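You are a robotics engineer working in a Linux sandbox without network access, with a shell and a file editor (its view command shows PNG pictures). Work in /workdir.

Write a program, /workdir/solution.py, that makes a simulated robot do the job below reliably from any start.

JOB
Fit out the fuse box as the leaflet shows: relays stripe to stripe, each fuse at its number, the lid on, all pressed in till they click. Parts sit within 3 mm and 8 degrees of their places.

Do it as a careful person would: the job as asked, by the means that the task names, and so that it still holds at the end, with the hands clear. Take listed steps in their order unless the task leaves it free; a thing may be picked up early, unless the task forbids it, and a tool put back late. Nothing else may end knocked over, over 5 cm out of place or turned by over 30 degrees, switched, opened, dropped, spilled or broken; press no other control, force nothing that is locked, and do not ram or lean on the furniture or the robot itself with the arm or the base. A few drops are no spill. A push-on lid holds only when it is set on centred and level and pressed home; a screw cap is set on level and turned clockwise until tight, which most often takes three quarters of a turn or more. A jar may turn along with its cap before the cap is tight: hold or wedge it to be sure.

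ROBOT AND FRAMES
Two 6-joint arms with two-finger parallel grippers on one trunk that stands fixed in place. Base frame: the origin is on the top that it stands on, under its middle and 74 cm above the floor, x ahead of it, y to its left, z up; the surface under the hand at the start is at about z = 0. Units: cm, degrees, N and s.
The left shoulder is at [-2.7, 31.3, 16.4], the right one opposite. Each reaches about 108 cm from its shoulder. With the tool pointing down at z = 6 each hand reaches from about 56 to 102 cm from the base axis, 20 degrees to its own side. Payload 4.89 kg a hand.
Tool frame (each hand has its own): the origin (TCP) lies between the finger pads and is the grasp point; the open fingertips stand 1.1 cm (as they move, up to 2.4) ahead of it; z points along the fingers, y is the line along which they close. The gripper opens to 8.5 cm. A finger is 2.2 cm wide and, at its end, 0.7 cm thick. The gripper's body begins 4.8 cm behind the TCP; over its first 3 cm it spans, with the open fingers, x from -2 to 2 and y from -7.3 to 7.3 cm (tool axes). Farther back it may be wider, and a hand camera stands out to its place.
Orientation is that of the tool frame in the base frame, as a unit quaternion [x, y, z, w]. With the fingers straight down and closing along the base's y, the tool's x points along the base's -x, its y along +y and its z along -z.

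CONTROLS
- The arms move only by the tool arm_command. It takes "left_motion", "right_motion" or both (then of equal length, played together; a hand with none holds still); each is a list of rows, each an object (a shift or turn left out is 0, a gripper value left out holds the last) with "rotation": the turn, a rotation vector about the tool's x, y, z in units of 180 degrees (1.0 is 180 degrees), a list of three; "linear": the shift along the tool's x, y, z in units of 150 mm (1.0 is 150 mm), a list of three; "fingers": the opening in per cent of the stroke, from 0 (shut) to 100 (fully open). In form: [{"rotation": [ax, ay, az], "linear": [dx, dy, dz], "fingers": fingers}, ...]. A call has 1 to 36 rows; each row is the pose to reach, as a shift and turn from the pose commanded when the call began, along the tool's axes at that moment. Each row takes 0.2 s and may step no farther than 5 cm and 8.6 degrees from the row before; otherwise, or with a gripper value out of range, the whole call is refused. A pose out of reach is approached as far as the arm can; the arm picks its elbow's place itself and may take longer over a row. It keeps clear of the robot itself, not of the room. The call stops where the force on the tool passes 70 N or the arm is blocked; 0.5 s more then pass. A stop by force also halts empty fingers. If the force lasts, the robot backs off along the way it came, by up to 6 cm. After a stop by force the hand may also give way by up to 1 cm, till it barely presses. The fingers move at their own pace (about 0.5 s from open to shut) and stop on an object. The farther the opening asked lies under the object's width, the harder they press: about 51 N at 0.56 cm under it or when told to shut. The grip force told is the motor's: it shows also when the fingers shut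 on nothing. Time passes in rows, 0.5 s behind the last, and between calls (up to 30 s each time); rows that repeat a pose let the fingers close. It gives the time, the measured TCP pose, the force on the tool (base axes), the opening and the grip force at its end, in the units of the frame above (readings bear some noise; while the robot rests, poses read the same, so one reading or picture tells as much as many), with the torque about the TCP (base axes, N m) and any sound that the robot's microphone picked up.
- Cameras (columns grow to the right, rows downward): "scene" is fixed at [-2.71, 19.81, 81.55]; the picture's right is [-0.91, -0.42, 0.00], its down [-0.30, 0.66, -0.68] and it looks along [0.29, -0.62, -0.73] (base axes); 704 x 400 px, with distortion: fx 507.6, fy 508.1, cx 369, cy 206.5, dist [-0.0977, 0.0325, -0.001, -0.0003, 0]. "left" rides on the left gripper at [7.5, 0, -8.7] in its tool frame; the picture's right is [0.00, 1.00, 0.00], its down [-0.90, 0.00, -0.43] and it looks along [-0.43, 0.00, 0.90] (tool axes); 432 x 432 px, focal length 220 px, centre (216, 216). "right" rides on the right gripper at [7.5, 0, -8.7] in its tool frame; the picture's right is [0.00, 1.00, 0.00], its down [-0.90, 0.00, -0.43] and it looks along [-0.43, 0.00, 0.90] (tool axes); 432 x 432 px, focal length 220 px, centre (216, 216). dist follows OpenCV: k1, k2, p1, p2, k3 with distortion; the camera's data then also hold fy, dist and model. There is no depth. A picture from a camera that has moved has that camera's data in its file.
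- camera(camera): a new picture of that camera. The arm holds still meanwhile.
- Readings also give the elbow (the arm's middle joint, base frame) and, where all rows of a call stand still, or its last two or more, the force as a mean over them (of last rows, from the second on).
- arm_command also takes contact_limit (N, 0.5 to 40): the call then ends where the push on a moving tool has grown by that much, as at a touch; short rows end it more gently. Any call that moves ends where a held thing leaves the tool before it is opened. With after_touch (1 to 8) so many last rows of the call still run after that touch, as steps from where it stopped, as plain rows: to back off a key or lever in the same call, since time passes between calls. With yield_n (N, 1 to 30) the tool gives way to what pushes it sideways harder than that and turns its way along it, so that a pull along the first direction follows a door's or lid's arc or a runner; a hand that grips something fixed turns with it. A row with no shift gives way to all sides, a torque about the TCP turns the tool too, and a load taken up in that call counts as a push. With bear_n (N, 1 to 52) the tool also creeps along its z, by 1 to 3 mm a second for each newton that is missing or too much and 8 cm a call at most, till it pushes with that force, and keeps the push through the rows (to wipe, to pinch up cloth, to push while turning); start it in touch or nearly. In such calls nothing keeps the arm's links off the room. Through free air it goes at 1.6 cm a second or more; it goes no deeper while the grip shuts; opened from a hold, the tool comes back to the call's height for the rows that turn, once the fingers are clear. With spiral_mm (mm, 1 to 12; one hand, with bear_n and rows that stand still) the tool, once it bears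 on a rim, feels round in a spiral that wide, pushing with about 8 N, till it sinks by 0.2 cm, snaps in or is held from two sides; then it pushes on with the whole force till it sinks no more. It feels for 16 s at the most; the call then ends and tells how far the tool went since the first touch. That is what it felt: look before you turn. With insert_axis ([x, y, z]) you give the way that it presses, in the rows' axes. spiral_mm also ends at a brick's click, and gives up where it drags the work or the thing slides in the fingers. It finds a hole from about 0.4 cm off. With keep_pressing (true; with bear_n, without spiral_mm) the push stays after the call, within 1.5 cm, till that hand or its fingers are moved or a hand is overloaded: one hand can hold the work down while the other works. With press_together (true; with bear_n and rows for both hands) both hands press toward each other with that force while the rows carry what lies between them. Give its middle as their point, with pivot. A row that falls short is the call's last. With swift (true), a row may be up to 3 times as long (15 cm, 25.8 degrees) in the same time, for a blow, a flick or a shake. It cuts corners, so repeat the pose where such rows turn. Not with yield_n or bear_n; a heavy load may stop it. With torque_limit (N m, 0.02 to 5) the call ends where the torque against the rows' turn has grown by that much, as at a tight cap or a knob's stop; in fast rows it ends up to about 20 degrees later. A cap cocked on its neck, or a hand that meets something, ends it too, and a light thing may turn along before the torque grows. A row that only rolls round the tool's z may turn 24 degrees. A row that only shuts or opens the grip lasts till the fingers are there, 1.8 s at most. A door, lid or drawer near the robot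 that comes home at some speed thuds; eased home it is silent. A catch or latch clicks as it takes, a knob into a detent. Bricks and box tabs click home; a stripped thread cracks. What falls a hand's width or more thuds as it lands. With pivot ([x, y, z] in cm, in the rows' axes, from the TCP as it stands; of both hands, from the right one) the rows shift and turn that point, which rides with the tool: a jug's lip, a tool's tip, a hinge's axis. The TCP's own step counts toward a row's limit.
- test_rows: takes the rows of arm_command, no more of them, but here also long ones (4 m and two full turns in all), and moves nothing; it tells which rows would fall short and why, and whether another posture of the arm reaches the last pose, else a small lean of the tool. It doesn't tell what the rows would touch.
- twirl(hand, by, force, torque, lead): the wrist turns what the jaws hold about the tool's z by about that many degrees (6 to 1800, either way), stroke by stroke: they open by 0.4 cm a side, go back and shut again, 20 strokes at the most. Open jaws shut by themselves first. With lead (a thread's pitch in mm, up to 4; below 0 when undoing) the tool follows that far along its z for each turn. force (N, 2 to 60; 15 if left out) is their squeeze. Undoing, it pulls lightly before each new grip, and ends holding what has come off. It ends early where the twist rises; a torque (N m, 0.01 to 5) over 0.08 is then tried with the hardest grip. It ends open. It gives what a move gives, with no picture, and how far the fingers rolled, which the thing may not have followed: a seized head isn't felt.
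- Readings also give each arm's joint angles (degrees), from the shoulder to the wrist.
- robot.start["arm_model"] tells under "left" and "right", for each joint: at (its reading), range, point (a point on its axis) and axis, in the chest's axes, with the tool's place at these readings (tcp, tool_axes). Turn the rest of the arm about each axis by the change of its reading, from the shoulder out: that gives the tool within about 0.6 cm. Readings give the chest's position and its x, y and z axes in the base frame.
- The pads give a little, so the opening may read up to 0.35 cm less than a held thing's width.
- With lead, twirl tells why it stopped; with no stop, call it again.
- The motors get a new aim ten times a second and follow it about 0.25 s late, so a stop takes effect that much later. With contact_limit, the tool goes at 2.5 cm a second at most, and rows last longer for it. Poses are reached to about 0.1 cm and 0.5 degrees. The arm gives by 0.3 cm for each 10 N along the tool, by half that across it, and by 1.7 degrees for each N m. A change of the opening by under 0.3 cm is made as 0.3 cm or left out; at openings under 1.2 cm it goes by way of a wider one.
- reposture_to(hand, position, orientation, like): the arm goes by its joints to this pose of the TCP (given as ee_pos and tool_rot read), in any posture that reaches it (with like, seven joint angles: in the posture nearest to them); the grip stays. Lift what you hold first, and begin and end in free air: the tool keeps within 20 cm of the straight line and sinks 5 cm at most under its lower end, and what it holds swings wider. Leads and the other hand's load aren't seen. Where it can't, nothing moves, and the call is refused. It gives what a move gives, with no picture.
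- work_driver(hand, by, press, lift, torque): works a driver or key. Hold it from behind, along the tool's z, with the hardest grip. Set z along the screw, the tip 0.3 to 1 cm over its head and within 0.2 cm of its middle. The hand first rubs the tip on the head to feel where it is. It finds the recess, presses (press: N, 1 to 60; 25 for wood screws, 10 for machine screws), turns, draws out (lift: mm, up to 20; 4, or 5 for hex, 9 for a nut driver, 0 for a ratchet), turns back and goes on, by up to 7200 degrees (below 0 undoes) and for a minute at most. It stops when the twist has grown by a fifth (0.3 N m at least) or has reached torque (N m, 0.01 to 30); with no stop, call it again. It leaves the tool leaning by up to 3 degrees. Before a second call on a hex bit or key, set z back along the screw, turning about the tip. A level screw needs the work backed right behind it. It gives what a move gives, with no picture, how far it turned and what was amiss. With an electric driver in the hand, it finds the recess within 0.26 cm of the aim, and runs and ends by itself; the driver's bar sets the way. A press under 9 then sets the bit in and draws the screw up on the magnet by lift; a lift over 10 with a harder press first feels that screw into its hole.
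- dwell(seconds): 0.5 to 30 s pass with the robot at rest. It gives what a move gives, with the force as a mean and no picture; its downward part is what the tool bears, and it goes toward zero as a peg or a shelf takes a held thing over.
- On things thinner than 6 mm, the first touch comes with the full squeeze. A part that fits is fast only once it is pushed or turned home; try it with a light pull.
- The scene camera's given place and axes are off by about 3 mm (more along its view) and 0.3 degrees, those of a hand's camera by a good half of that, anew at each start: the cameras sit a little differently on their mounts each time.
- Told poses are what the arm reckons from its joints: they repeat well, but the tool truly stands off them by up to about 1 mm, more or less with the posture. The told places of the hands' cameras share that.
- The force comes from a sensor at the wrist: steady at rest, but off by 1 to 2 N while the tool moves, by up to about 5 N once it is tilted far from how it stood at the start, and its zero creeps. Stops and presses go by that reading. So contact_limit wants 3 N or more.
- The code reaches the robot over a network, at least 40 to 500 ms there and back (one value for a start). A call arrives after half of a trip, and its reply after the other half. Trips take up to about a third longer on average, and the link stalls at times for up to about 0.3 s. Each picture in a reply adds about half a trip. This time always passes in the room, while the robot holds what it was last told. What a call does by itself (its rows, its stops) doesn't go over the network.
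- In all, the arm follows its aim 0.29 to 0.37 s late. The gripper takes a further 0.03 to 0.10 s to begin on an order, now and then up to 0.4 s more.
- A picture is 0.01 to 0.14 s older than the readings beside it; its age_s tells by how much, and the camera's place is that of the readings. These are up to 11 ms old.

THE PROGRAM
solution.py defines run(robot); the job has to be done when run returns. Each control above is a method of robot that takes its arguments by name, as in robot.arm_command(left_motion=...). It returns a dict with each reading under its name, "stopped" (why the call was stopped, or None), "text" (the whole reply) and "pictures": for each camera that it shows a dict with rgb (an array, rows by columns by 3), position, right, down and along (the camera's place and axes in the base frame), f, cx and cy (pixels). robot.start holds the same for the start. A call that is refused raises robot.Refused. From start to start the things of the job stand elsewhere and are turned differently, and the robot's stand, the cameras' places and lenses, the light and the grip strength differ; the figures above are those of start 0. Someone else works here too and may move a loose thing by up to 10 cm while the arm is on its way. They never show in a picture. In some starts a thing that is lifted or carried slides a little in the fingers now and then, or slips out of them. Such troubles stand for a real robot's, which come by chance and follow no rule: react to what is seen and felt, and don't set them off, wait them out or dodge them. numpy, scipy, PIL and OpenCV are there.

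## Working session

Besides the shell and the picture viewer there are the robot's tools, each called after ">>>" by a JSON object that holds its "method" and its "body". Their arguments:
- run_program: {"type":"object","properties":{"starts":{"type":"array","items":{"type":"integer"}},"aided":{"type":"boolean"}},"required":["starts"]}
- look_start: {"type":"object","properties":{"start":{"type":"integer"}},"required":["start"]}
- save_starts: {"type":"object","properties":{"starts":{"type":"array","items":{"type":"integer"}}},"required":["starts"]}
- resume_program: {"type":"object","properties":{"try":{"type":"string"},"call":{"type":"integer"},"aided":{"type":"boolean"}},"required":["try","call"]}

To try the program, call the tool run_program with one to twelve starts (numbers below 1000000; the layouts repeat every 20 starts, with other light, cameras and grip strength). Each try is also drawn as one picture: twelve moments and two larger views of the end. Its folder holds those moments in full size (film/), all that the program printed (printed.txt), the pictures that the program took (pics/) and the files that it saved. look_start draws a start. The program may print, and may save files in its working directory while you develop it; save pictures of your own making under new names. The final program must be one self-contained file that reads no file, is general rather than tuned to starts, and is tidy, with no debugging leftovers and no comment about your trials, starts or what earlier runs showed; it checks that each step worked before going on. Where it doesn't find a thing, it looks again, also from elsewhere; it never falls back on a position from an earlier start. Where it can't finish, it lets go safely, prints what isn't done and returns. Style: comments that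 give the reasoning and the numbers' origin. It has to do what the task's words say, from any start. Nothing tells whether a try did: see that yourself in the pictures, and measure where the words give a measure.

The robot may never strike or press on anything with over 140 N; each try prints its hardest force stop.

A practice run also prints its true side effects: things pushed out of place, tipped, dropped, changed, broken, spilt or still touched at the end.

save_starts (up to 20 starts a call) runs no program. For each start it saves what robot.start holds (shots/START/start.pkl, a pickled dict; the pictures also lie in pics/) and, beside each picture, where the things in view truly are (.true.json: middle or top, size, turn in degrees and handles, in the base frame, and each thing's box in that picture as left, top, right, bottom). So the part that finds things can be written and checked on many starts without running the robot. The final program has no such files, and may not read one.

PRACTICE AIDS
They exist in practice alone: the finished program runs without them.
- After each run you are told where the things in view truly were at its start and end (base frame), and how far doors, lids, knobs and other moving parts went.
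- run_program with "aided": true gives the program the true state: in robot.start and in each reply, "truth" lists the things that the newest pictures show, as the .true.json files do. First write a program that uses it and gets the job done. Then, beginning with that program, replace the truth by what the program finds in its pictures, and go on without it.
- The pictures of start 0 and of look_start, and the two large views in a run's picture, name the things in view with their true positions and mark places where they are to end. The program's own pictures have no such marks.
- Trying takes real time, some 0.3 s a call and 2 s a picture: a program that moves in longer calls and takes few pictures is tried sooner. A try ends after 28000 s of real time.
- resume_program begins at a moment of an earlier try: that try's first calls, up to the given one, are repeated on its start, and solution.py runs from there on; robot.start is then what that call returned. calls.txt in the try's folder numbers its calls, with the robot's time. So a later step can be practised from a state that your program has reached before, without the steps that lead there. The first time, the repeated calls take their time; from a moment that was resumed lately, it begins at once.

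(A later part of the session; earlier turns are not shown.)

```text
truly, at the start (base frame, cm): orange fuse middle [16.9, -27.3, 2.3], turned -90.0 degrees; yellow fuse middle [16.9, -17.7, 2.3], turned -90.0 degrees; blue fuse middle [23.1, -22.5, 2.3], turned -90.0 degrees; green fuse middle [16.9, -22.5, 2.3], turned -90.0 degrees; brown fuse middle [23.1, -27.3, 2.3], turned -90.0 degrees; red fuse middle [23.1, -17.7, 2.3], turned -90.0 degrees; black relay middle [14.5, -62.5, 2.6], turned -90.0 degrees; grey relay middle [14.5, -74.5, 2.6], turned -90.0 degrees; black relay middle [14.5, -68.5, 2.6], turned -90.0 degrees; fuse box lid middle [27.2, -69.3, 3.3], turned -99.0 degrees; ball mast middle [26.5, 3.0, 5.3], turned -90.0 degrees; brass finial middle [27.5, 10.0, 2.1], turned -90.0 degrees; vane arrow middle [35.0, 19.5, 2.5], turned -90.0 degrees; vane bearing middle [18.5, 3.0, 0.5], turned -90.0 degrees; compass cover middle [20.0, 10.0, 0.6], turned -90.0 degrees; east arm middle [27.9, 24.2, 4.3], turned -90.0 degrees
truly, at the end (base frame, cm): orange fuse middle [27.8, -38.3, 5.0], turned -90.0 degrees; yellow fuse middle [27.8, -41.0, 5.0], turned -90.0 degrees; blue fuse middle [27.8, -43.7, 4.9], turned -90.0 degrees; green fuse middle [27.8, -46.4, 4.9], turned -90.0 degrees; brown fuse middle [27.8, -49.1, 4.9], turned -90.0 degrees; red fuse middle [27.8, -51.8, 4.9], turned -90.0 degrees; black relay middle [33.5, -39.6, 5.2], turned -90.0 degrees; grey relay middle [33.5, -45.0, 5.2], turned -90.0 degrees; black relay middle [33.5, -50.4, 5.2], turned -90.0 degrees; fuse box lid middle [30.0, -45.0, 6.9], turned -90.0 degrees; leaflet middle [50.1, -45.0, 13.3], turned -90.0 degrees; ball mast middle [26.5, 3.0, 5.3], turned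 -90.0 degrees; brass finial middle [27.5, 10.0, 2.1], turned -90.0 degrees; vane arrow middle [35.0, 19.5, 2.5], turned -90.0 degrees; vane bearing middle [18.5, 3.0, 0.5], turned -90.0 degrees; compass cover middle [20.0, 10.0, 0.6], turned -90.0 degrees
 'snap'}
   END {'centre': [27.8, -46.4, 4.9], 'yaw': -90.0, 'tilt': 0}
== brown fuse
   pre brown fuse (array([-0.38, -0.04, -6.82]), -90.0, 0) w 2.36
   grip brown fuse (array([-0.36, -0.01, -2.4 ]), -90.0, 1) w 0.91
   hover brown fuse (array([-0.39, -0.01, -2.33]), -90.0, 0) w 0.91
   fit [-0.36 -0.22  0.39] 48
   enter at [28.21, -49.05, 8.21] err [-0.08  0.06  0.26] [ 0.2  0.3 -0. ] F [-2.2, 1.2, 7.3] w 0.91 52.9  {}
   push36 at [28.19, -49.05, 7.29] err [0.04 0.06 0.55] [ 0.2  0.3 -0. ] F [-3.8, 3.3, 19.1] w 0.91 52.4  {'heard': 'snap'}
   END {'centre': [27.8, -49.1, 4.9], 'yaw': -90.0, 'tilt': 0}
== red fuse
   pre red fuse (array([-0.34, -0.06, -6.87]), -90.0, 0) w 2.36
   grip red fuse (array([-0.38, -0.08, -2.34]), -90.0, 1) w 0.91
   hover red fuse (array([-0.37,  0.01, -2.33]), -90.0, 1) w 0.91
   fit [-0.28 -0.05  0.07] 40
   enter at [28.21, -51.76, 8.14] err [-0.1   0.03  0.19] [0.  0.3 0. ] F [-3.0, 2.2, 7.2] w 0.91 52.7  {}
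   push36 at [28.19, -51.78, 7.24] err [0.02 0.01 0.55] [0.  0.2 0. ] F [-3.6, 3.3, 18.7] w 0.91 52.8  {'heard': 'snap'}
   END {'centre': [27.8, -51.8, 4.9], 'yaw': -90.0, 'tilt': 0}
== lid
   fit [ 0.03 -0.01  0.15] 59
   look fuse box lid (array([ -2.77,  -3.32, -14.66]), -99.0, 0) w 8.47
   pre fuse box lid (array([ 0.05, -0.03, -7.99]), -99.0, 0) w 3.95
  down at [27.17, -69.28, 7.29] err [-0.03  0.02 -0.01] [ 0.2 -0.  -0.1] F [0.3, 0.0, -0.2] w 3.95 0.0  {}
   grip fuse box lid (array([ 0.03, -0.02, -4.  ]), -99.0, 0) w 1.6
   over fuse box lid (array([ 0.03,  0.01, -4.01]), -90.0, 0) w 1.6
   hover fuse box lid (array([ 0.03,  0.02, -3.99]), -90.0, 0) w 1.6
SHORT [ 0.   -0.01 -1.42] [-0.    0.16  0.  ] 0, 1.0]]
head pan, tilt: [-69.1, 64.9]
stopped in row 6 (right hand): the force on the tool changed by as much as was asked; the commanded pose now lies on the row's line, as far along as the tool got
  enter at [29.99, -45.0, 11.02] err [-0.01  0.    1.42] [ 0.2  0.  -0. ] F [0.4, -1.1, 0.3] w 1.6 52.6 stopped in row 6 (right hand): the force on the tool changed by as much as was asked; the commanded pose now lies on the row's line, as far along as the tool got {'stopped in row 6 (right hand)': "the force on the tool changed by as much as was asked; the commanded pose now lies on the row's line, as far along as the tool got"}
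   push36 at [29.98, -45.03, 10.91] err [-0.02 -0.03  1.  ] [ 0.   0.2 -0. ] F [-8.6, -0.8, 26.1] w 1.6 52.4  {'heard': 'snap'}
   TRUE fuse box lid [30.0, -45.0, 6.9] -90.0 0 [3.6, 10.1]

start 13: the program ran to its end; ended at 237 s after 166 calls; force stops 0; side effects: none; picture: runs/009_start13/film.png
truly, at the start (base frame, cm): orange fuse middle [16.9, -27.3, 2.3], turned -90.0 degrees; yellow fuse middle [16.9, -17.7, 2.3], turned -90.0 degrees; blue fuse middle [23.1, -22.5, 2.3], turned -90.0 degrees; green fuse middle [16.9, -22.5, 2.3], turned -90.0 degrees; brown fuse middle [23.1, -27.3, 2.3], turned -90.0 degrees; red fuse middle [23.1, -17.7, 2.3], turned -90.0 degrees; black relay middle [14.5, -62.5, 2.6], turned -90.0 degrees; grey relay middle [14.5, -74.5, 2.6], turned -90.0 degrees; black relay middle [14.5, -68.5, 2.6], turned -90.0 degrees; fuse box lid middle [29.3, -68.1, 3.3], turned -104.0 degrees; ball mast middle [26.5, 3.0, 5.3], turned -90.0 degrees; brass finial middle [27.5, 10.0, 2.1], turned -90.0 degrees; leaflet middle [50.1, -45.0, 13.3], turned -90.0 degrees; vane arrow middle [35.0, 19.5, 2.5], turned -90.0 degrees; vane bearing middle [18.5, 3.0, 0.5], turned -90.0 degrees; compass cover middle [20.0, 10.0, 0.6], turned -90.0 degrees
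truly, at the end (base frame, cm): orange fuse middle [27.8, -38.2, 4.9], turned -90.0 degrees; yellow fuse middle [27.8, -40.9, 4.9], turned -90.0 degrees; blue fuse middle [27.8, -43.6, 4.9], turned -90.0 degrees; green fuse middle [27.8, -46.3, 4.9], turned -90.0 degrees; brown fuse middle [27.8, -49.0, 4.9], turned -90.0 degrees; red fuse middle [27.8, -51.8, 4.9], turned -90.0 degrees; black relay middle [33.5, -39.6, 5.2], turned -90.0 degrees; grey relay middle [33.5, -45.0, 5.2], turned -90.0 degrees; black relay middle [33.5, -50.4, 5.2], turned -90.0 degrees; fuse box lid middle [30.0, -45.0, 6.9], turned -90.0 degrees; leaflet middle [50.1, -45.0, 13.3], turned -90.0 degrees; ball mast middle [26.5, 3.0, 5.3], turned -90.0 degrees; brass finial middle [27.5, 10.0, 2.1], turned -90.0 degrees; vane arrow middle [35.0, 19.5, 2.5], turned -90.0 degrees; vane bearing middle [18.5, 3.0, 0.5], turned -90.0 degrees; compass cover middle [20.0, 10.0, 0.6], turned -90.0 degrees
 'snap'}
   END {'centre': [27.8, -46.4, 4.9], 'yaw': -90.0, 'tilt': 0}
== brown fuse
   pre brown fuse (array([-0.3 ,  0.02, -6.9 ]), -90.0, 0) w 2.36
   grip brown fuse (array([-0.33,  0.01, -2.41]), -90.0, 0) w 0.91
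   hover brown fuse (array([-0.33,  0.02, -2.36]), -90.0, 0) w 0.91
   fit [-0.01  0.05 -0.1 ] 88
   enter at [28.21, -49.07, 8.2] err [-0.14  0.01  0.25] [0.  0.5 0. ] F [-4.7, 1.0, 9.2] w 0.91 50.7  {}
   push36 at [28.16, -49.04, 7.3] err [-0.05  0.04  0.57] [0.  0.4 0. ] F [-4.4, 1.7, 18.3] w 0.91 50.5  {'heard': 'snap'}
   END {'centre': [27.8, -49.1, 4.9], 'yaw': -90.0, 'tilt': 0}
== red fuse
   pre red fuse (array([-0.28, -0.01, -6.9 ]), -90.0, 0) w 2.36
   grip red fuse (array([-0.31, -0.02, -2.37]), -90.0, 0) w 0.91
   hover red fuse (array([-0.31,  0.01, -2.35]), -90.0, 1) w 0.91
   fit [ 0.    0.04 -0.11] 84
   enter at [28.2, -51.76, 8.22] err [-0.17  0.03  0.27] [ 0.1  0.5 -0. ] F [-4.8, 1.9, 10.4] w 0.91 50.3  {}
   push36 at [28.17, -51.76, 7.31] err [-0.06  0.03  0.51] [ 0.1  0.5 -0. ] F [-3.4, 1.9, 15.7] w 0.91 50.7  {'heard': 'snap'}
   END {'centre': [27.8, -51.8, 4.9], 'yaw': -90.0, 'tilt': 1}
== lid
   fit [-0.06 -0.13 -0.25] 32
   look fuse box lid (array([ -0.63,  -2.08, -14.67]), -104.0, 0) w 8.47
   pre fuse box lid (array([ 0.1 , -0.04, -8.03]), -104.0, 0) w 4.03
  down at [29.18, -68.09, 7.34] err [-0.12  0.01  0.04] [0.2 0.1 0. ] F [0.2, -0.6, 0.7] w 4.03 0.1  {}
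   grip fuse box lid (array([ 0.03, -0.01, -4.07]), -104.0, 0) w 1.6
   over fuse box lid (array([-0.02,  0.01, -4.14]), -90.0, 0) w 1.6
   hover fuse box lid (array([-0.02, -0.09, -4.12]), -90.0, 0) w 1.6
SHORT [ 0.01 -0.04 -1.48] [0.08 0.08 0.08] 0, 1.0]]
head pan, tilt: [-59.2, 60.0]
stopped in row 6 (right hand): the force on the tool changed by as much as was asked; the commanded pose now lies on the row's line, as far along as the tool got
  enter at [29.96, -44.99, 11.08] err [-0.04  0.01  1.48] [ 0.1  0.1 -0.1] F [1.1, 0.3, 0.8] w 1.6 50.9 stopped in row 6 (right hand): the force on the tool changed by as much as was asked; the commanded pose now lies on the row's line, as far along as the tool got {'stopped in row 6 (right hand)': "the force on the tool changed by as much as was asked; the commanded pose now lies on the row's line, as far along as the tool got"}
   push36 at [29.99, -44.97, 10.97] err [-0.01  0.03  0.99] [ 0.2  0.  -0.1] F [-3.1, 5.5, 26.2] w 1.6 50.7  {'heard': 'snap'}
   TRUE fuse box lid [30.0, -45.0, 6.9] -90.0 0 [3.6, 10.1]
```

```bash
cd /workdir && cat core.py && echo ------- && cat exp2.py && echo ------ && cat dev.py && cat mont.py
```

```text
import pickle
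import cv2
import numpy as np
from scipy.ndimage import map_coordinates
from scipy.optimize import least_squares
from scipy.spatial.transform import Rotation

PANEL_Z = 4.3
FUSE_SLOTS = [(-2.15, (2.5 - k) * 2.7) for k in range(6)]
RELAY_SLOTS = [(3.55, (1 - k) * 5.4) for k in range(3)]
OUTLINES = ([(u, v, 1.575, 0.575) for u, v in FUSE_SLOTS] + [(u, v, 1.575, 1.575) for u, v in RELAY_SLOTS])


def pose(p=(0, 0, 0), rotvec=(0, 0, 0)):
    T = np.eye(4)
    T[:3, :3] = Rotation.from_rotvec(rotvec, degrees=True).as_matrix()
    T[:3, 3] = p
    return T
def turned(p, yaw): return pose(p, (0, 0, yaw))
def inv(T): return np.linalg.inv(T)
def apply(T, P): return np.asarray(P, float) @ T[:3, :3].T + T[:3, 3]
def rotvec_of(T): return Rotation.from_matrix(T[:3, :3]).as_rotvec(degrees=True)
def yaw_of(T): return np.degrees(np.arctan2(T[1, 0], T[0, 0]))
def tool_pose(p, yaw=0.0, lean=0.0):
    return turned(p, yaw) @ pose(rotvec=(0, 180 + lean, 0))
def lifted(T, dz): return pose((0, 0, dz)) @ T


class View:
    def __init__(self, picture, mount=None):
        self.rgb = picture["rgb"]
        self.grey = cv2.GaussianBlur(cv2.cvtColor(self.rgb, cv2.COLOR_RGB2GRAY).astype(np.float32), (0, 0), 0.6)
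        self.told = np.eye(4)
        self.told[:3, :3] = Rotation.from_matrix(np.array([picture[k] for k in ("right", "down", "along")]).T).as_matrix()
        self.told[:3, 3] = picture["position"]
        self.f = picture["f"]
        self.centre = np.array([picture["cx"], picture["cy"]]) - 0.5
        self.T = self.told if mount is None else self.told @ mount
    def project(self, P, T=None):
        T = self.T if T is None else T
        Q = (np.asarray(P, float) - T[:3, 3]) @ T[:3, :3]
        return self.centre + self.f * Q[..., :2] / np.maximum(Q[..., 2:], 1e-3)
    def on_level(self, px, z):
        px = np.asarray(px, float)
        ray = np.concatenate([(px - self.centre) / self.f, np.ones(px.shape[:-1] + (1,))], -1) @ self.T[:3, :3].T
        return self.T[:3, 3] + ray * (z - self.T[2, 3]) / ray[..., 2:]
    def plan(self, frame, half_u, half_v, res, image=None):
        u, v = np.meshgrid(np.arange(-half_u, half_u + res / 2, res), np.arange(-half_v, half_v + res / 2, res), indexing="ij")
        q = self.project(apply(frame, np.stack([u, v, 0 * u], -1))).astype(np.float32)
        return cv2.remap(self.rgb if image is None else image, q[..., 0], q[..., 1], cv2.INTER_LINEAR)


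def outline_points():
    P, N = [], []
    for u, v, hu, hv in OUTLINES:
        for s in (-1, 1):
            for t in np.arange(-hu + 0.275, hu - 0.27, 0.2):
                P.append((u + t, v + s * hv, 0)); N.append((0, 1, 0))
            for t in np.arange(-hv + 0.275, hv - 0.27, 0.2):
                P.append((u + s * hu, v + t, 0)); N.append((1, 0, 0))
    return np.array(P), np.array(N, float)
LINE_P, LINE_N = outline_points()

def find_lines(view, box, reach):
    step, side = 0.015, 10
    t = np.arange(-round(reach / step) - side, round(reach / step) + side + 1) * step
    q = view.project(apply(box, LINE_P[:, None] + LINE_N[:, None] * t[:, None]))
    v = map_coordinates(view.grey, [q[..., 1], q[..., 0]], order=3, mode="nearest")
    mid, a, b = v[:, side:-side], v[:, :-2 * side], v[:, 2 * side:]
    k = (mid - (a + b) / 2).argmax(1); i = np.arange(len(k))
    ok = ((mid - np.maximum(a, b))[i, k] > 8) & (k > 0) & (k < mid.shape[1] - 1)
    return q[i, k + side][ok], ok

def line_misfit(view, camera, box, seen, ok):
    a = view.project(apply(box, LINE_P[ok]), camera)
    t = view.project(apply(box, LINE_P[ok] + 0.1 * LINE_N[ok][:, [1, 0, 2]]), camera) - a
    d = seen - a
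    return (d[:, 0] * t[:, 1] - d[:, 1] * t[:, 0]) / np.linalg.norm(t, axis=1)

def fit_panel(view, box, reaches=(0.45, 0.25, 0.12), sig=(1, 1, .3, .5, .5, 5)):
    start = box
    x = np.zeros(6)
    for reach in reaches:
        seen, ok = find_lines(view, box, reach)
        def misfit(x):
            return np.r_[line_misfit(view, view.T, start @ pose(x[:3], x[3:]), seen, ok), 0.3 * x / sig]
        x = least_squares(misfit, x, loss="soft_l1", f_scale=0.2).x
        box = start @ pose(x[:3], x[3:])
    r = line_misfit(view, view.T, box, seen, ok)
    return box, int((abs(r) < 0.5).sum())

def search_panel(view, around):
    res = 0.1
    frame = turned((*around, PANEL_Z), 0)
    plan = view.plan(frame, 20, 24, res, view.grey)
    plan = np.clip(plan - cv2.GaussianBlur(plan, (0, 0), 3), -30, 30)
    best = (-1,)
    for yaw in np.arange(-180, 180, 2.5):
        pat = np.zeros((181, 181), np.float32)
        q = np.round(apply(turned((0, 0, 0), yaw), LINE_P)[:, :2] / res + 90).astype(int)
        pat[q[:, 0], q[:, 1]] = 1
        pat = cv2.GaussianBlur(pat, (0, 0), 1.3) - cv2.GaussianBlur(pat, (0, 0), 3)
        _, s, _, (j, i) = cv2.minMaxLoc(cv2.matchTemplate(plan, pat, cv2.TM_CCORR))
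        s /= np.linalg.norm(pat)
        if s > best[0]: best = (s, yaw, (i + 90) * res - 20, (j + 90) * res - 24)
    return frame @ turned((best[2], best[3], 0), best[1]), best[0]

def finger_middle(view):
    g = cv2.Sobel(view.grey, cv2.CV_32F, 1, 0, ksize=3)[236:276]
    g = np.sign(g) * np.sqrt(abs(g))
    d = np.arange(1, 38, 0.5)
    cols = np.arange(205, 226.01, 0.05)
    rows = np.arange(len(g))[:, None]
    at = lambda c: map_coordinates(g, np.broadcast_arrays(rows, c), order=3)
    score = []
    for c in cols:
        a, b = at(c - d), at(c + d)
        score.append(-(a * b).sum() / np.sqrt((a * a).sum() * (b * b).sum()))
    return cols[np.argmax(score)], max(score)

def calibrate(views, boxes, finger_view, finger_tool):
    lines = [find_lines(v, b, 0.12) for v, b in zip(views, boxes)]
    col, q = finger_middle(finger_view)
    pad = apply(finger_tool, (1.1, 0, 0.5))
    def level(x): return turned((boxes[0][0, 3] + x[0], boxes[0][1, 3] + x[1], PANEL_Z), yaw_of(boxes[0]) + x[2])
    def misfit(x):
        box, mount = level(x), pose(x[3:6], x[6:])
        return np.concatenate([0.25 * line_misfit(v, v.told @ mount, box, *l) for v, l in zip(views, lines)] + [0.2 * x[3:6] / 0.15, 0.2 * x[6:] / 0.2,
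            np.repeat(finger_view.project(pad, finger_view.told @ mount)[0] - col, 100)])
    s = least_squares(misfit, np.zeros(9), loss="soft_l1", f_scale=0.2)
    x = s.x
    print('calib', x.round(3), 'rms', round(4*np.sqrt(np.mean(s.fun**2)),2), 'finger', round(col,2), round(q,2))
    return level(x), pose(x[3:6], x[6:])

def show(T): return f"{T[:3,3].round(3)} {rotvec_of(T).round(2)}"

class Hand:
    def __init__(self, robot):
        self.robot, self.mount = robot, None
        self.reading = robot.start
        self.aim = self.pose
    @property
    def pose(self):
        T = np.eye(4)
        T[:3, :3] = Rotation.from_quat(self.reading["right_tool_rot"]).as_matrix()
        T[:3, 3] = self.reading["right_ee_pos"]
        return T
    def rows(self, poses, fingers=None):
        rows = []
        for T in poses:
            D = inv(self.aim) @ T
            rows.append({"linear": (D[:3, 3] / 15).tolist(), "rotation": (rotvec_of(D) / 180).tolist()})
            if fingers is not None: rows[-1]["fingers"] = fingers / 8.5 * 100
        return rows
    def path(self, goals, step=4.0, turn=8.0):
        out, A = [], self.aim
        for B in goals:
            D = inv(A) @ B; r = rotvec_of(D)
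            n = int(max(1, np.ceil(np.linalg.norm(D[:3, 3]) / step), np.ceil(np.linalg.norm(r) / turn)))
            out += [A @ pose(D[:3, 3] * k / n, r * k / n) for k in range(1, n + 1)]
            A = B
        return out
    def move(self, *goals, fingers=None, step=4.0, hold=0, say=None, **options):
        poses = self.path(goals, step); poses += [poses[-1]] * hold
        for k in range(0, len(poses), 36):
            part = poses[k:k + 36]
            self.reading = self.robot.arm_command(right_motion=self.rows(part, fingers), **options)
            self.aim = part[-1]
            off = inv(self.aim) @ self.pose
            if np.linalg.norm(off[:3,3]) > .4 and np.linalg.norm(self.reading['right_ft_force']) < 5 and fingers is None: print('SHORT', show(off), self.reading['text'][-200:])
            if self.reading["stopped"] or 'bear_n' in options:
                self.aim = self.pose
                break
        if say is not None or self.reading["stopped"]: self.say(say or '', goals[-1])
        return self.reading["stopped"]
    def say(self, t, goal):
        l = self.reading
        print(t, 'at', l['right_ee_pos'], 'err', (self.pose[:3,3]-goal[:3,3]).round(2), rotvec_of(self.pose @ inv(goal)).round(1), 'F', l['right_ft_force'], 'w', l['right_width'], l['right_gripper_force'], l['stopped'] or '',
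              {k: v for k, v in l.items() if not k.startswith(('left', 'right', 'chest', 'head')) and k not in ('text', 'truth', 'pictures', 'stopped', 'clock')})
    def look(self, name=None):
        o = self.robot.camera(camera="right")
        self.truth = o.get('truth')
        if name:
            o['aim'] = self.aim; o['reading'] = {k: v for k, v in self.reading.items() if k not in ('truth', 'pictures')}; o['mount'] = self.mount
            pickle.dump(o, open(name + '.pkl', 'wb')); cv2.imwrite(name + '.png', o['pictures']['right']['rgb'][..., ::-1])
        return View(o["pictures"]["right"], self.mount)
    def true(self, key):
        for t in self.truth or []:
            if key in t['name']: print('   TRUE', t['name'], t['centre'], t['yaw'], t['tilt'], t['foot_top_z'])

-------
def survey(h):
    p = h.pose[:3, 3]
    h.move(tool_pose((p[0], p[1], max(p[2], 26))), tool_pose((28, -68, 24), 0, 10), fingers=8.5, hold=2); h.look('s0')
    h.move(tool_pose((33, -45, 22), 0, 10), hold=2); v = h.look('s1')
    box, s = search_panel(v, (30, -45))
    box, n = fit_panel(v, box); print('fit', show(box), n, round(s))
    h.move(tool_pose((32, -45, 11), 0, 10), hold=3); v = h.look('cal1')
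    box, n = fit_panel(v, box, sig=(1, 1, .3, .1, .1, 5)); print('fit', show(box), n)
    h.move(tool_pose((32, -32, 16), 0, 15), tool_pose((26, -22, 16), 0, 15), fingers=0, hold=3); v = h.look('s2')
    print('finger', finger_middle(v), v.project(apply(h.pose, (1.1, 0, .5))))
    if np.linalg.norm(box[:2, 3] - (30, -45)) < .5: return turned((30, -45, 4.3), 0)
    return turned((*box[:2, 3], 4.3), yaw_of(box))

def find(h, name, near=None):
    c = [t for t in h.truth if t['name'] == name]
    if near is not None: c.sort(key=lambda t: np.linalg.norm(np.array(t['centre'][:2]) - near[:2]))
    return c[0] if c else None
def rel(h, name, tag):
    t = find(h, name, h.pose[:3, 3])
    print('  ', tag, name, t and ((np.array(t['centre']) - h.pose[:3, 3]).round(2), t['yaw'], t['tilt']), 'w', h.reading['right_width'])
    return t

def press(h, at, lean, tag, direction=np.array([1., 0, 0])):
    L = np.radians(lean)
    for F in (24, 36, 48, 58):
        z = h.pose[2, 3]
        g = at.copy(); g[2, 3] = z - F * (0.03 * np.cos(L) ** 2 + 0.015 * np.sin(L) ** 2)
        g[:3, 3] -= direction * 0.015 * F * np.sin(L) * np.cos(L)
        h.move(g, step=.25, hold=1)
        if 'heard' in h.reading: break
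    h.say(f'   push{F}', g)
    g = at.copy(); g[2, 3] = h.pose[2, 3]
    h.move(g, hold=1)
    return g

def run(robot):
    h = Hand(robot)
    box = survey(h)
    jobs = [('black relay', (14.5,-62.5), RELAY_SLOTS[0], 10), ('grey relay', (14.5,-74.5), RELAY_SLOTS[1], 10), ('black relay', (14.5,-68.5), RELAY_SLOTS[2], 10),
            ('orange fuse', (16.9,-27.3), FUSE_SLOTS[0], 38), ('yellow fuse', (16.9,-17.7), FUSE_SLOTS[1], 15), ('blue fuse', (23.1,-22.5), FUSE_SLOTS[2], 15),
            ('green fuse', (16.9,-22.5), FUSE_SLOTS[3], 15), ('brown fuse', (23.1,-27.3), FUSE_SLOTS[4], 15), ('red fuse', (23.1,-17.7), FUSE_SLOTS[5], 15)]
    for i, (name, xy, (u, v), L) in enumerate(jobs):
        relay = 'relay' in name
        print('==', name)
        a = np.radians(L)
        off = np.array([1.5 * np.sin(a), 0, (3.4 if relay else 3.2) + 1.5 * np.cos(a)])
        foot = 0.7 if relay else 0.6
        g = tool_pose(np.r_[xy, 0] + off, 0, L)
        via = tool_pose((31, -60 if relay else -28, 13), 0, L)
        here = h.aim.copy(); here[2, 3] = max(here[2, 3], 13)
        pre = [tool_pose((32,-35,16),0,L), tool_pose((32,-50,16),0,L)] if i == 0 else []
        h.move(here, *pre, via, lifted(g, 4.5), fingers=4.2 if relay else 2.4, hold=2); h.look(f'p{i}a'); t = rel(h, name, 'pre')
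        h.move(g, step=1.5, hold=1)
        h.move(g, fingers=0, hold=1); h.look(f'p{i}b'); rel(h, name, 'grip')
        hand = tool_pose(off - (0, 0, foot), 0, L)
        s = box @ pose((u, v, 0.6)) @ hand
        h.move(lifted(g, 2), step=0.7)
        up = lifted(g, 0); up[2, 3] = 13; top = s.copy(); top[2, 3] = 13
        h.move(up, via, top, s, hold=2); w = h.look(f'p{i}c'); t = rel(h, name, 'hover')
        if h.reading['right_width'] < .5 or t is None or np.linalg.norm(np.array(t['centre'])-h.pose[:3,3])>4:
            print('LOST', name, t); h.move(top, fingers=8.5, hold=2); h.look(f'p{i}lost'); h.true(name); continue
        b, n = fit_panel(w, box, (0.25, 0.12), (1, 1, .05, .1, .1, 1)); print('   fit', (b[:3,3]-box[:3,3]).round(2), n)
        err = h.pose[:3, 3] - s[:3, 3]
        s = pose(np.r_[-err[:2], 0]) @ s
        h.move(s, lifted(s, -1.0), step=.3, hold=1, say='   enter')
        if h.pose[2, 3] > s[2, 3] - .6: print('   BLOCKED'); h.look(f'p{i}x')
        e = press(h, s, L, name)
        h.move(e, fingers=4.0 if relay else 1.7, hold=1)
        h.move(lifted(e, 5), step=2, hold=1); h.look(f'p{i}d')
        print('   END', {k: v for k, v in (find(h, name, h.pose[:3,3]) or {}).items() if k in ('centre', 'yaw', 'tilt')})
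    print('== lid')
    c = turned(box[:3, 3] * (1, 1, 0), yaw_of(box))
    h.move(c @ tool_pose((0, 0, 14), 0, 0), c @ tool_pose((0, 0, 14), -90, 0), fingers=8.5, hold=3); w = h.look('l0')
    b, n = fit_panel(w, box, (0.25, 0.12), (1, 1, .05, .1, .1, 1)); print('   fit', (b[:3,3]-box[:3,3]).round(2), n)
    h.move(tool_pose((30, -66, 18), -90), hold=2); h.look('l1'); t = rel(h, 'fuse box lid', 'look')
    g = tool_pose((*t['centre'][:2], 7.3), t['yaw'])
    h.move(lifted(g, 4), fingers=4, hold=2); h.look('l2'); t = rel(h, 'fuse box lid', 'pre')
    g = tool_pose((*t['centre'][:2], 7.3), t['yaw'])
    h.move(lifted(g, 4), g, step=1.5, hold=1, say='  down')
    h.move(g, fingers=0, hold=1); h.look('l3'); rel(h, 'fuse box lid', 'grip')
    s = c @ tool_pose((0, 0, 7.3 + 4.8), -90)
    h.move(lifted(g, 8.5), lifted(s, 3.7), hold=2, ); h.look('l4'); rel(h, 'fuse box lid', 'over')
    h.move(s, step=1, hold=2); h.look('l5'); rel(h, 'fuse box lid', 'hover')
    h.move(lifted(s, -2.5), contact_limit=5, step=.3, say='  enter')
    e = press(h, s, 0, 'lid')
    h.move(e, fingers=4, hold=1)
    h.move(lifted(e, 6), step=2, hold=1); h.look('l6'); h.true('lid')
------
from core import *
def ld(f):
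    o=pickle.load(open(f,'rb')); v=View(o['pictures']['right'],o.get('mount')); r=o['reading']
    T=np.eye(4);T[:3,:3]=Rotation.from_quat(r['right_tool_rot']).as_matrix();T[:3,3]=r['right_ee_pos']
    v.tool=T; v.o=o; return v
def zoom(v,box,sc,pts=(),lines=(),gamma=1):
    x0,y0,x1,y1=box
    im=cv2.resize(v.rgb[y0:y1,x0:x1],None,fx=sc,fy=sc,interpolation=cv2.INTER_CUBIC)
    im=(255*(im/255.)**gamma).astype(np.uint8)[...,::-1].copy()
    f=lambda q:tuple(np.round((np.array(q)-[x0,y0]+.5)*sc-.5).astype(int))
    for q in pts: cv2.circle(im,f(q),1,(0,0,255),-1)
    for a,b in lines: cv2.line(im,f(a),f(b),(255,0,255),1)
    return im
def cuboid(v,T,hx,hy,z0,z1):
    c=[(sx*hx,sy*hy,z) for z in(z0,z1) for sx,sy in((-1,-1),(-1,1),(1,1),(1,-1))]
    q=v.project(apply(T,c)); e=[(0,1),(4,5),(5,6),(6,7),(7,4),(0,4),(1,5)]
    return [(q[a],q[b]) for a,b in e]
import sys,cv2,numpy as np
# usage: mont.py out scale cols files...
out=sys.argv[1];sc=float(sys.argv[2]);cols=int(sys.argv[3])
ims=[]
for f in sys.argv[4:]:
    im=cv2.resize(cv2.imread(f),None,fx=sc,fy=sc,interpolation=cv2.INTER_CUBIC)
    cv2.putText(im,'/'.join(f.split('/')[-3:])[-40:],(3,14),0,.45,(0,255,255),1); ims.append(im)
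h=max(i.shape[0] for i in ims);w=max(i.shape[1] for i in ims)
ims=[cv2.copyMakeBorder(i,0,h-i.shape[0],0,w-i.shape[1],0) for i in ims]
while len(ims)%cols: ims.append(np.zeros_like(ims[0]))
cv2.imwrite(out,np.vstack([np.hstack(ims[i:i+cols]) for i in range(0,len(ims),cols)]))
```

```bash
cd /workdir && ls runs runs/009_start5 runs/009_start5/pics | head -150; cat runs/009_start8/printed.txt
```

```text
runs:
002_start1
003_start0
004_start0
005_start0
006_start0
007_start0
008_start1
009_start10
009_start11
009_start12
009_start13
009_start2
009_start3
009_start4
009_start5
009_start6
009_start7
009_start8
009_start9

runs/009_start5:
cal1.pkl
cal1.png
calls.txt
film
film.png
l0.pkl
l0.png
l1.pkl
l1.png
l2.pkl
l2.png
l3.pkl
l3.png
l4.pkl
l4.png
l5.pkl
l5.png
l6.pkl
l6.png
p0a.pkl
p0a.png
p0b.pkl
p0b.png
p0c.pkl
p0c.png
p0d.pkl
p0d.png
p1a.pkl
p1a.png
p1b.pkl
p1b.png
p1c.pkl
p1c.png
p1d.pkl
p1d.png
p2a.pkl
p2a.png
p2b.pkl
p2b.png
p2c.pkl
p2c.png
p2d.pkl
p2d.png
p3a.pkl
p3a.png
p3b.pkl
p3b.png
p3c.pkl
p3c.png
p3d.pkl
p3d.png
p4a.pkl
p4a.png
p4b.pkl
p4b.png
p4c.pkl
p4c.png
p4d.pkl
p4d.png
p5a.pkl
p5a.png
p5b.pkl
p5b.png
p5c.pkl
p5c.png
p5d.pkl
p5d.png
p6a.pkl
p6a.png
p6b.pkl
p6b.png
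p6c.pkl
p6c.png
p6d.pkl
p6d.png
p7a.pkl
p7a.png
p7b.pkl
p7b.png
p7c.pkl
p7c.png
p7d.pkl
p7d.png
p8a.pkl
p8a.png
p8b.pkl
p8b.png
p8c.pkl
p8c.png
p8d.pkl
p8d.png
p8x.pkl
p8x.png
pics
printed.txt
s0.pkl
s0.png
s1.pkl
s1.png
s2.pkl
s2.png
solution.py

runs/009_start5/pics:
000_left.json
000_left.png
000_right.json
000_right.png
000_scene.json
000_scene.png
002_right.json
002_right.png
005_right.json
005_right.png
007_right.json
007_right.png
010_right.json
010_right.png
013_right.json
013_right.png
016_right.json
016_right.png
020_right.json
020_right.png
030_right.json
030_right.png
033_right.json
033_right.png
fit [ 29.902 -44.796   4.321] [ 0.14  0.5  -0.02] 358 947
fit [ 29.854 -44.807   4.339] [-0.16 -0.46 -0.02] 363
finger (np.float64(216.9000000000027), np.float32(0.9104984)) [212.31262344 254.2786786 ]
== black relay
   pre black relay (array([-0.23, -0.04, -6.79]), -90.0, 0) w 4.25
   grip black relay (array([-0.19,  0.03, -2.34]), -90.0, 0) w 2.81
   hover black relay (array([-0.23,  0.02, -2.31]), -90.0, 0) w 2.81
   fit [-0.16  0.21  0.06] 350
   enter at [33.81, -39.6, 8.28] err [-0.08  0.08  0.2 ] [ 0.1  0.4 -0. ] F [-4.0, 2.0, 6.7] w 2.81 45.7  {}
   push48 at [33.76, -39.61, 7.52] err [-0.01  0.07  1.2 ] [ 0.1 -0.  -0. ] F [-8.5, 4.7, 37.0] w 2.81 45.4  {'heard': 'snap'}
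   END {'centre': [33.5, -39.6, 5.2], 'yaw': -90.0, 'tilt': 0}
== grey relay
   pre grey relay (array([-0.25, -0.03, -6.76]), -90.0, 0) w 4.29
   grip grey relay (array([-0.24,  0.05, -2.27]), -90.0, 0) w 2.81
   hover grey relay (array([-0.26,  0.05, -2.27]), -90.0, 0) w 2.81
   fit [-0.15  0.2   0.03] 321
   enter at [33.8, -45.02, 8.25] err [-0.06  0.03  0.17] [ 0.2  0.1 -0. ] F [-1.7, 1.3, 5.6] w 2.81 45.3  {}
   push48 at [33.79, -45.02, 7.48] err [0.05 0.03 1.26] [-0.   0.1 -0.1] F [-4.9, 7.0, 34.4] w 2.81 46.2  {'heard': 'snap'}
   END {'centre': [33.5, -45.0, 5.2], 'yaw': -90.0, 'tilt': 0}
== black relay
   pre black relay (array([-0.26, -0.02, -6.74]), -90.0, 0) w 4.29
   grip black relay (array([-0.25,  0.1 , -2.28]), -90.0, 0) w 2.81
   hover black relay (array([-0.25, -0.01, -2.28]), -90.0, 0) w 2.81
   fit [-0.13  0.22  0.03] 291
   enter at [33.8, -50.42, 8.25] err [-0.07 -0.01  0.17] [ 0.1  0.3 -0. ] F [-2.0, 0.7, 4.9] w 2.81 45.7  {}
   push36 at [33.8, -50.41, 7.57] err [0.02 0.   0.62] [-0.1  0.3 -0.1] F [-3.3, 0.6, 16.2] w 2.81 45.8  {'heard': 'snap'}
   END {'centre': [33.5, -50.4, 5.2], 'yaw': -90.0, 'tilt': 0}
== orange fuse
   pre orange fuse (array([-0.85,  0.  , -6.6 ]), -90.0, 0) w 2.37
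   grip orange fuse (array([-0.81,  0.  , -2.12]), -90.0, 0) w 0.93
   hover orange fuse (array([-0.82,  0.02, -2.07]), -90.0, 0) w 0.93
   fit [-0.14  0.24  0.13] 219
   enter at [28.66, -38.24, 7.91] err [-0.17  0.04  0.23] [ 0.1  0.2 -0. ] F [-2.3, 0.8, 8.6] w 0.93 45.9  {}
   push36 at [28.64, -38.24, 7.12] err [0.07 0.04 0.4 ] [ 0.1  0.1 -0. ] F [0.8, 0.2, 14.4] w 0.93 46.0  {'heard': 'snap'}
   END {'centre': [27.8, -38.3, 5.0], 'yaw': -90.0, 'tilt': 0}
== yellow fuse
   pre yellow fuse (array([-0.25,  0.03, -6.82]), -90.0, 0) w 2.41
   grip yellow fuse (array([-0.3 ,  0.04, -2.39]), -90.0, 1) w 0.93
   hover yellow fuse (array([-0.29,  0.02, -2.37]), -90.0, 1) w 0.93
   fit [-0.14  0.22  0.08] 195
   enter at [28.16, -41.01, 8.18] err [-0.13 -0.03  0.23] [-0.   0.1 -0.1] F [-4.1, 0.5, 8.6] w 0.93 45.8  {}
   push36 at [28.16, -40.98, 7.28] err [0.01 0.   0.52] [-0.2 -0.1 -0.1] F [0.1, 0.7, 14.6] w 0.93 45.4  {'heard': 'snap'}
   END {'centre': [27.8, -41.0, 4.9], 'yaw': -90.0, 'tilt': 0}
== blue fuse
   pre blue fuse (array([-0.27,  0.01, -6.85]), -90.0, 0) w 2.41
   grip blue fuse (array([-0.29, -0.01, -2.38]), -90.0, 1) w 0.93
   hover blue fuse (array([-0.34,  0.  , -2.35]), -90.0, 0) w 0.93
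   fit [-0.15  0.2   0.08] 158
   enter at [28.19, -43.66, 8.23] err [-0.15  0.04  0.28] [0.1 0.2 0.1] F [-3.3, 1.1, 8.1] w 0.93 45.7  {}
   push36 at [28.17, -43.67, 7.35] err [-0.03  0.03  0.53] [0.1 0.3 0.1] F [-5.2, 2.5, 17.1] w 0.93 45.6  {'heard': 'snap'}
   END {'centre': [27.8, -43.6, 5.0], 'yaw': -90.0, 'tilt': 0}
== green fuse
   pre green fuse (array([-0.26, -0.01, -6.85]), -90.0, 0) w 2.41
   grip green fuse (array([-0.28,  0.  , -2.38]), -90.0, 1) w 0.93
   hover green fuse (array([-0.21,  0.  , -2.37]), -90.0, 0) w 0.93
   fit [-0.17  0.18  0.06] 151
   enter at [28.16, -46.35, 8.24] err [-0.21  0.05  0.29] [0.1 0.3 0.1] F [-5.1, 0.1, 8.8] w 0.93 46.7  {}
   push36 at [28.11, -46.39, 7.29] err [-0.12  0.01  0.5 ] [0.1 0.1 0.1] F [-4.9, 3.0, 16.4] w 0.93 45.8  {'heard': 'snap'}
   END {'centre': [27.8, -46.4, 4.9], 'yaw': -90.0, 'tilt': 0}
== brown fuse
   pre brown fuse (array([-0.24,  0.  , -6.81]), -90.0, 0) w 2.41
   grip brown fuse (array([-0.25,  0.03, -2.38]), -90.0, 1) w 0.93
   hover brown fuse (array([-0.2 ,  0.08, -2.32]), -90.0, 1) w 0.93
   fit [-0.12  0.21  0.05] 133
   enter at [28.33, -49.13, 8.46] err [-0.05 -0.01  0.51] [ 0.2 -0.1  0.1] F [-4.3, 2.6, 16.1] w 0.93 45.4  {}
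   BLOCKED
   push58 at [28.35, -49.18, 8.44] err [ 0.19 -0.06  1.67] [0.1 0.4 0.1] F [-3.2, 5.5, 49.6] w 0.93 45.8  {}
   END {'centre': [28.0, -49.9, 4.8], 'yaw': -89.0, 'tilt': 88}
== red fuse
   pre red fuse (array([-0.27, -0.01, -6.81]), -90.0, 0) w 2.41
   grip red fuse (array([-0.28,  0.  , -2.33]), -90.0, 1) w 0.93
   hover red fuse (array([-0.31,  0.05, -2.34]), -90.0, 1) w 0.93
   fit [-0.16  0.19  0.06] 118
   enter at [28.16, -51.79, 8.16] err [-0.21 -0.04  0.21] [0.1 0.3 0.1] F [-4.0, 1.4, 7.4] w 0.93 45.7  {}
   push36 at [28.13, -51.77, 7.25] err [-0.1  -0.02  0.52] [0.  0.1 0. ] F [-2.7, 0.4, 15.7] w 0.93 45.9  {'heard': 'snap'}
   END {'centre': [27.8, -51.7, 4.9], 'yaw': -90.0, 'tilt': 0}
== lid
   fit [-0.05 -0.03 -0.01] 105
   look fuse box lid (array([ -2.01,  -9.09, -14.68]), -83.0, 0) w 8.51
   pre fuse box lid (array([ 0.12, -0.02, -7.94]), -83.0, 0) w 4.0
  down at [27.81, -75.12, 7.28] err [-0.09 -0.02 -0.02] [ 0.1 -0.1 -0.1] F [-0.3, 0.2, 0.2] w 4.0 0.1  {}
   grip fuse box lid (array([-0.01,  0.01, -3.99]), -83.0, 0) w 1.59
   over fuse box lid (array([-0.02, -0.04, -4.77]), -90.0, 0) w 1.59
   hover fuse box lid (array([ 0.02,  0.01, -4.75]), -90.0, 0) w 1.59
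SHORT [ 0.03 -0.02 -2.41] [-0.24 -0.08 -0.16] 0, 1.0]]
head pan, tilt: [-63.2, 55.7]
stopped in row 3 (right hand): the force on the tool changed by as much as was asked; the commanded pose now lies on the row's line, as far along as the tool got
  enter at [29.98, -44.97, 12.01] err [-0.02  0.03  2.41] [-0.1 -0.2  0.2] F [1.4, 0.1, 0.4] w 1.59 45.8 stopped in row 3 (right hand): the force on the tool changed by as much as was asked; the commanded pose now lies on the row's line, as far along as the tool got {'stopped in row 3 (right hand)': "the force on the tool changed by as much as was asked; the commanded pose now lies on the row's line, as far along as the tool got"}
   push58 at [30.14, -44.94, 11.86] err [0.14 0.06 1.73] [-0.3  0.3  0.2] F [-1.6, 11.3, 46.6] w 1.59 45.8  {}
   TRUE fuse box lid [30.0, -44.9, 7.1] -90.0 2 [3.6, 10.7]
```

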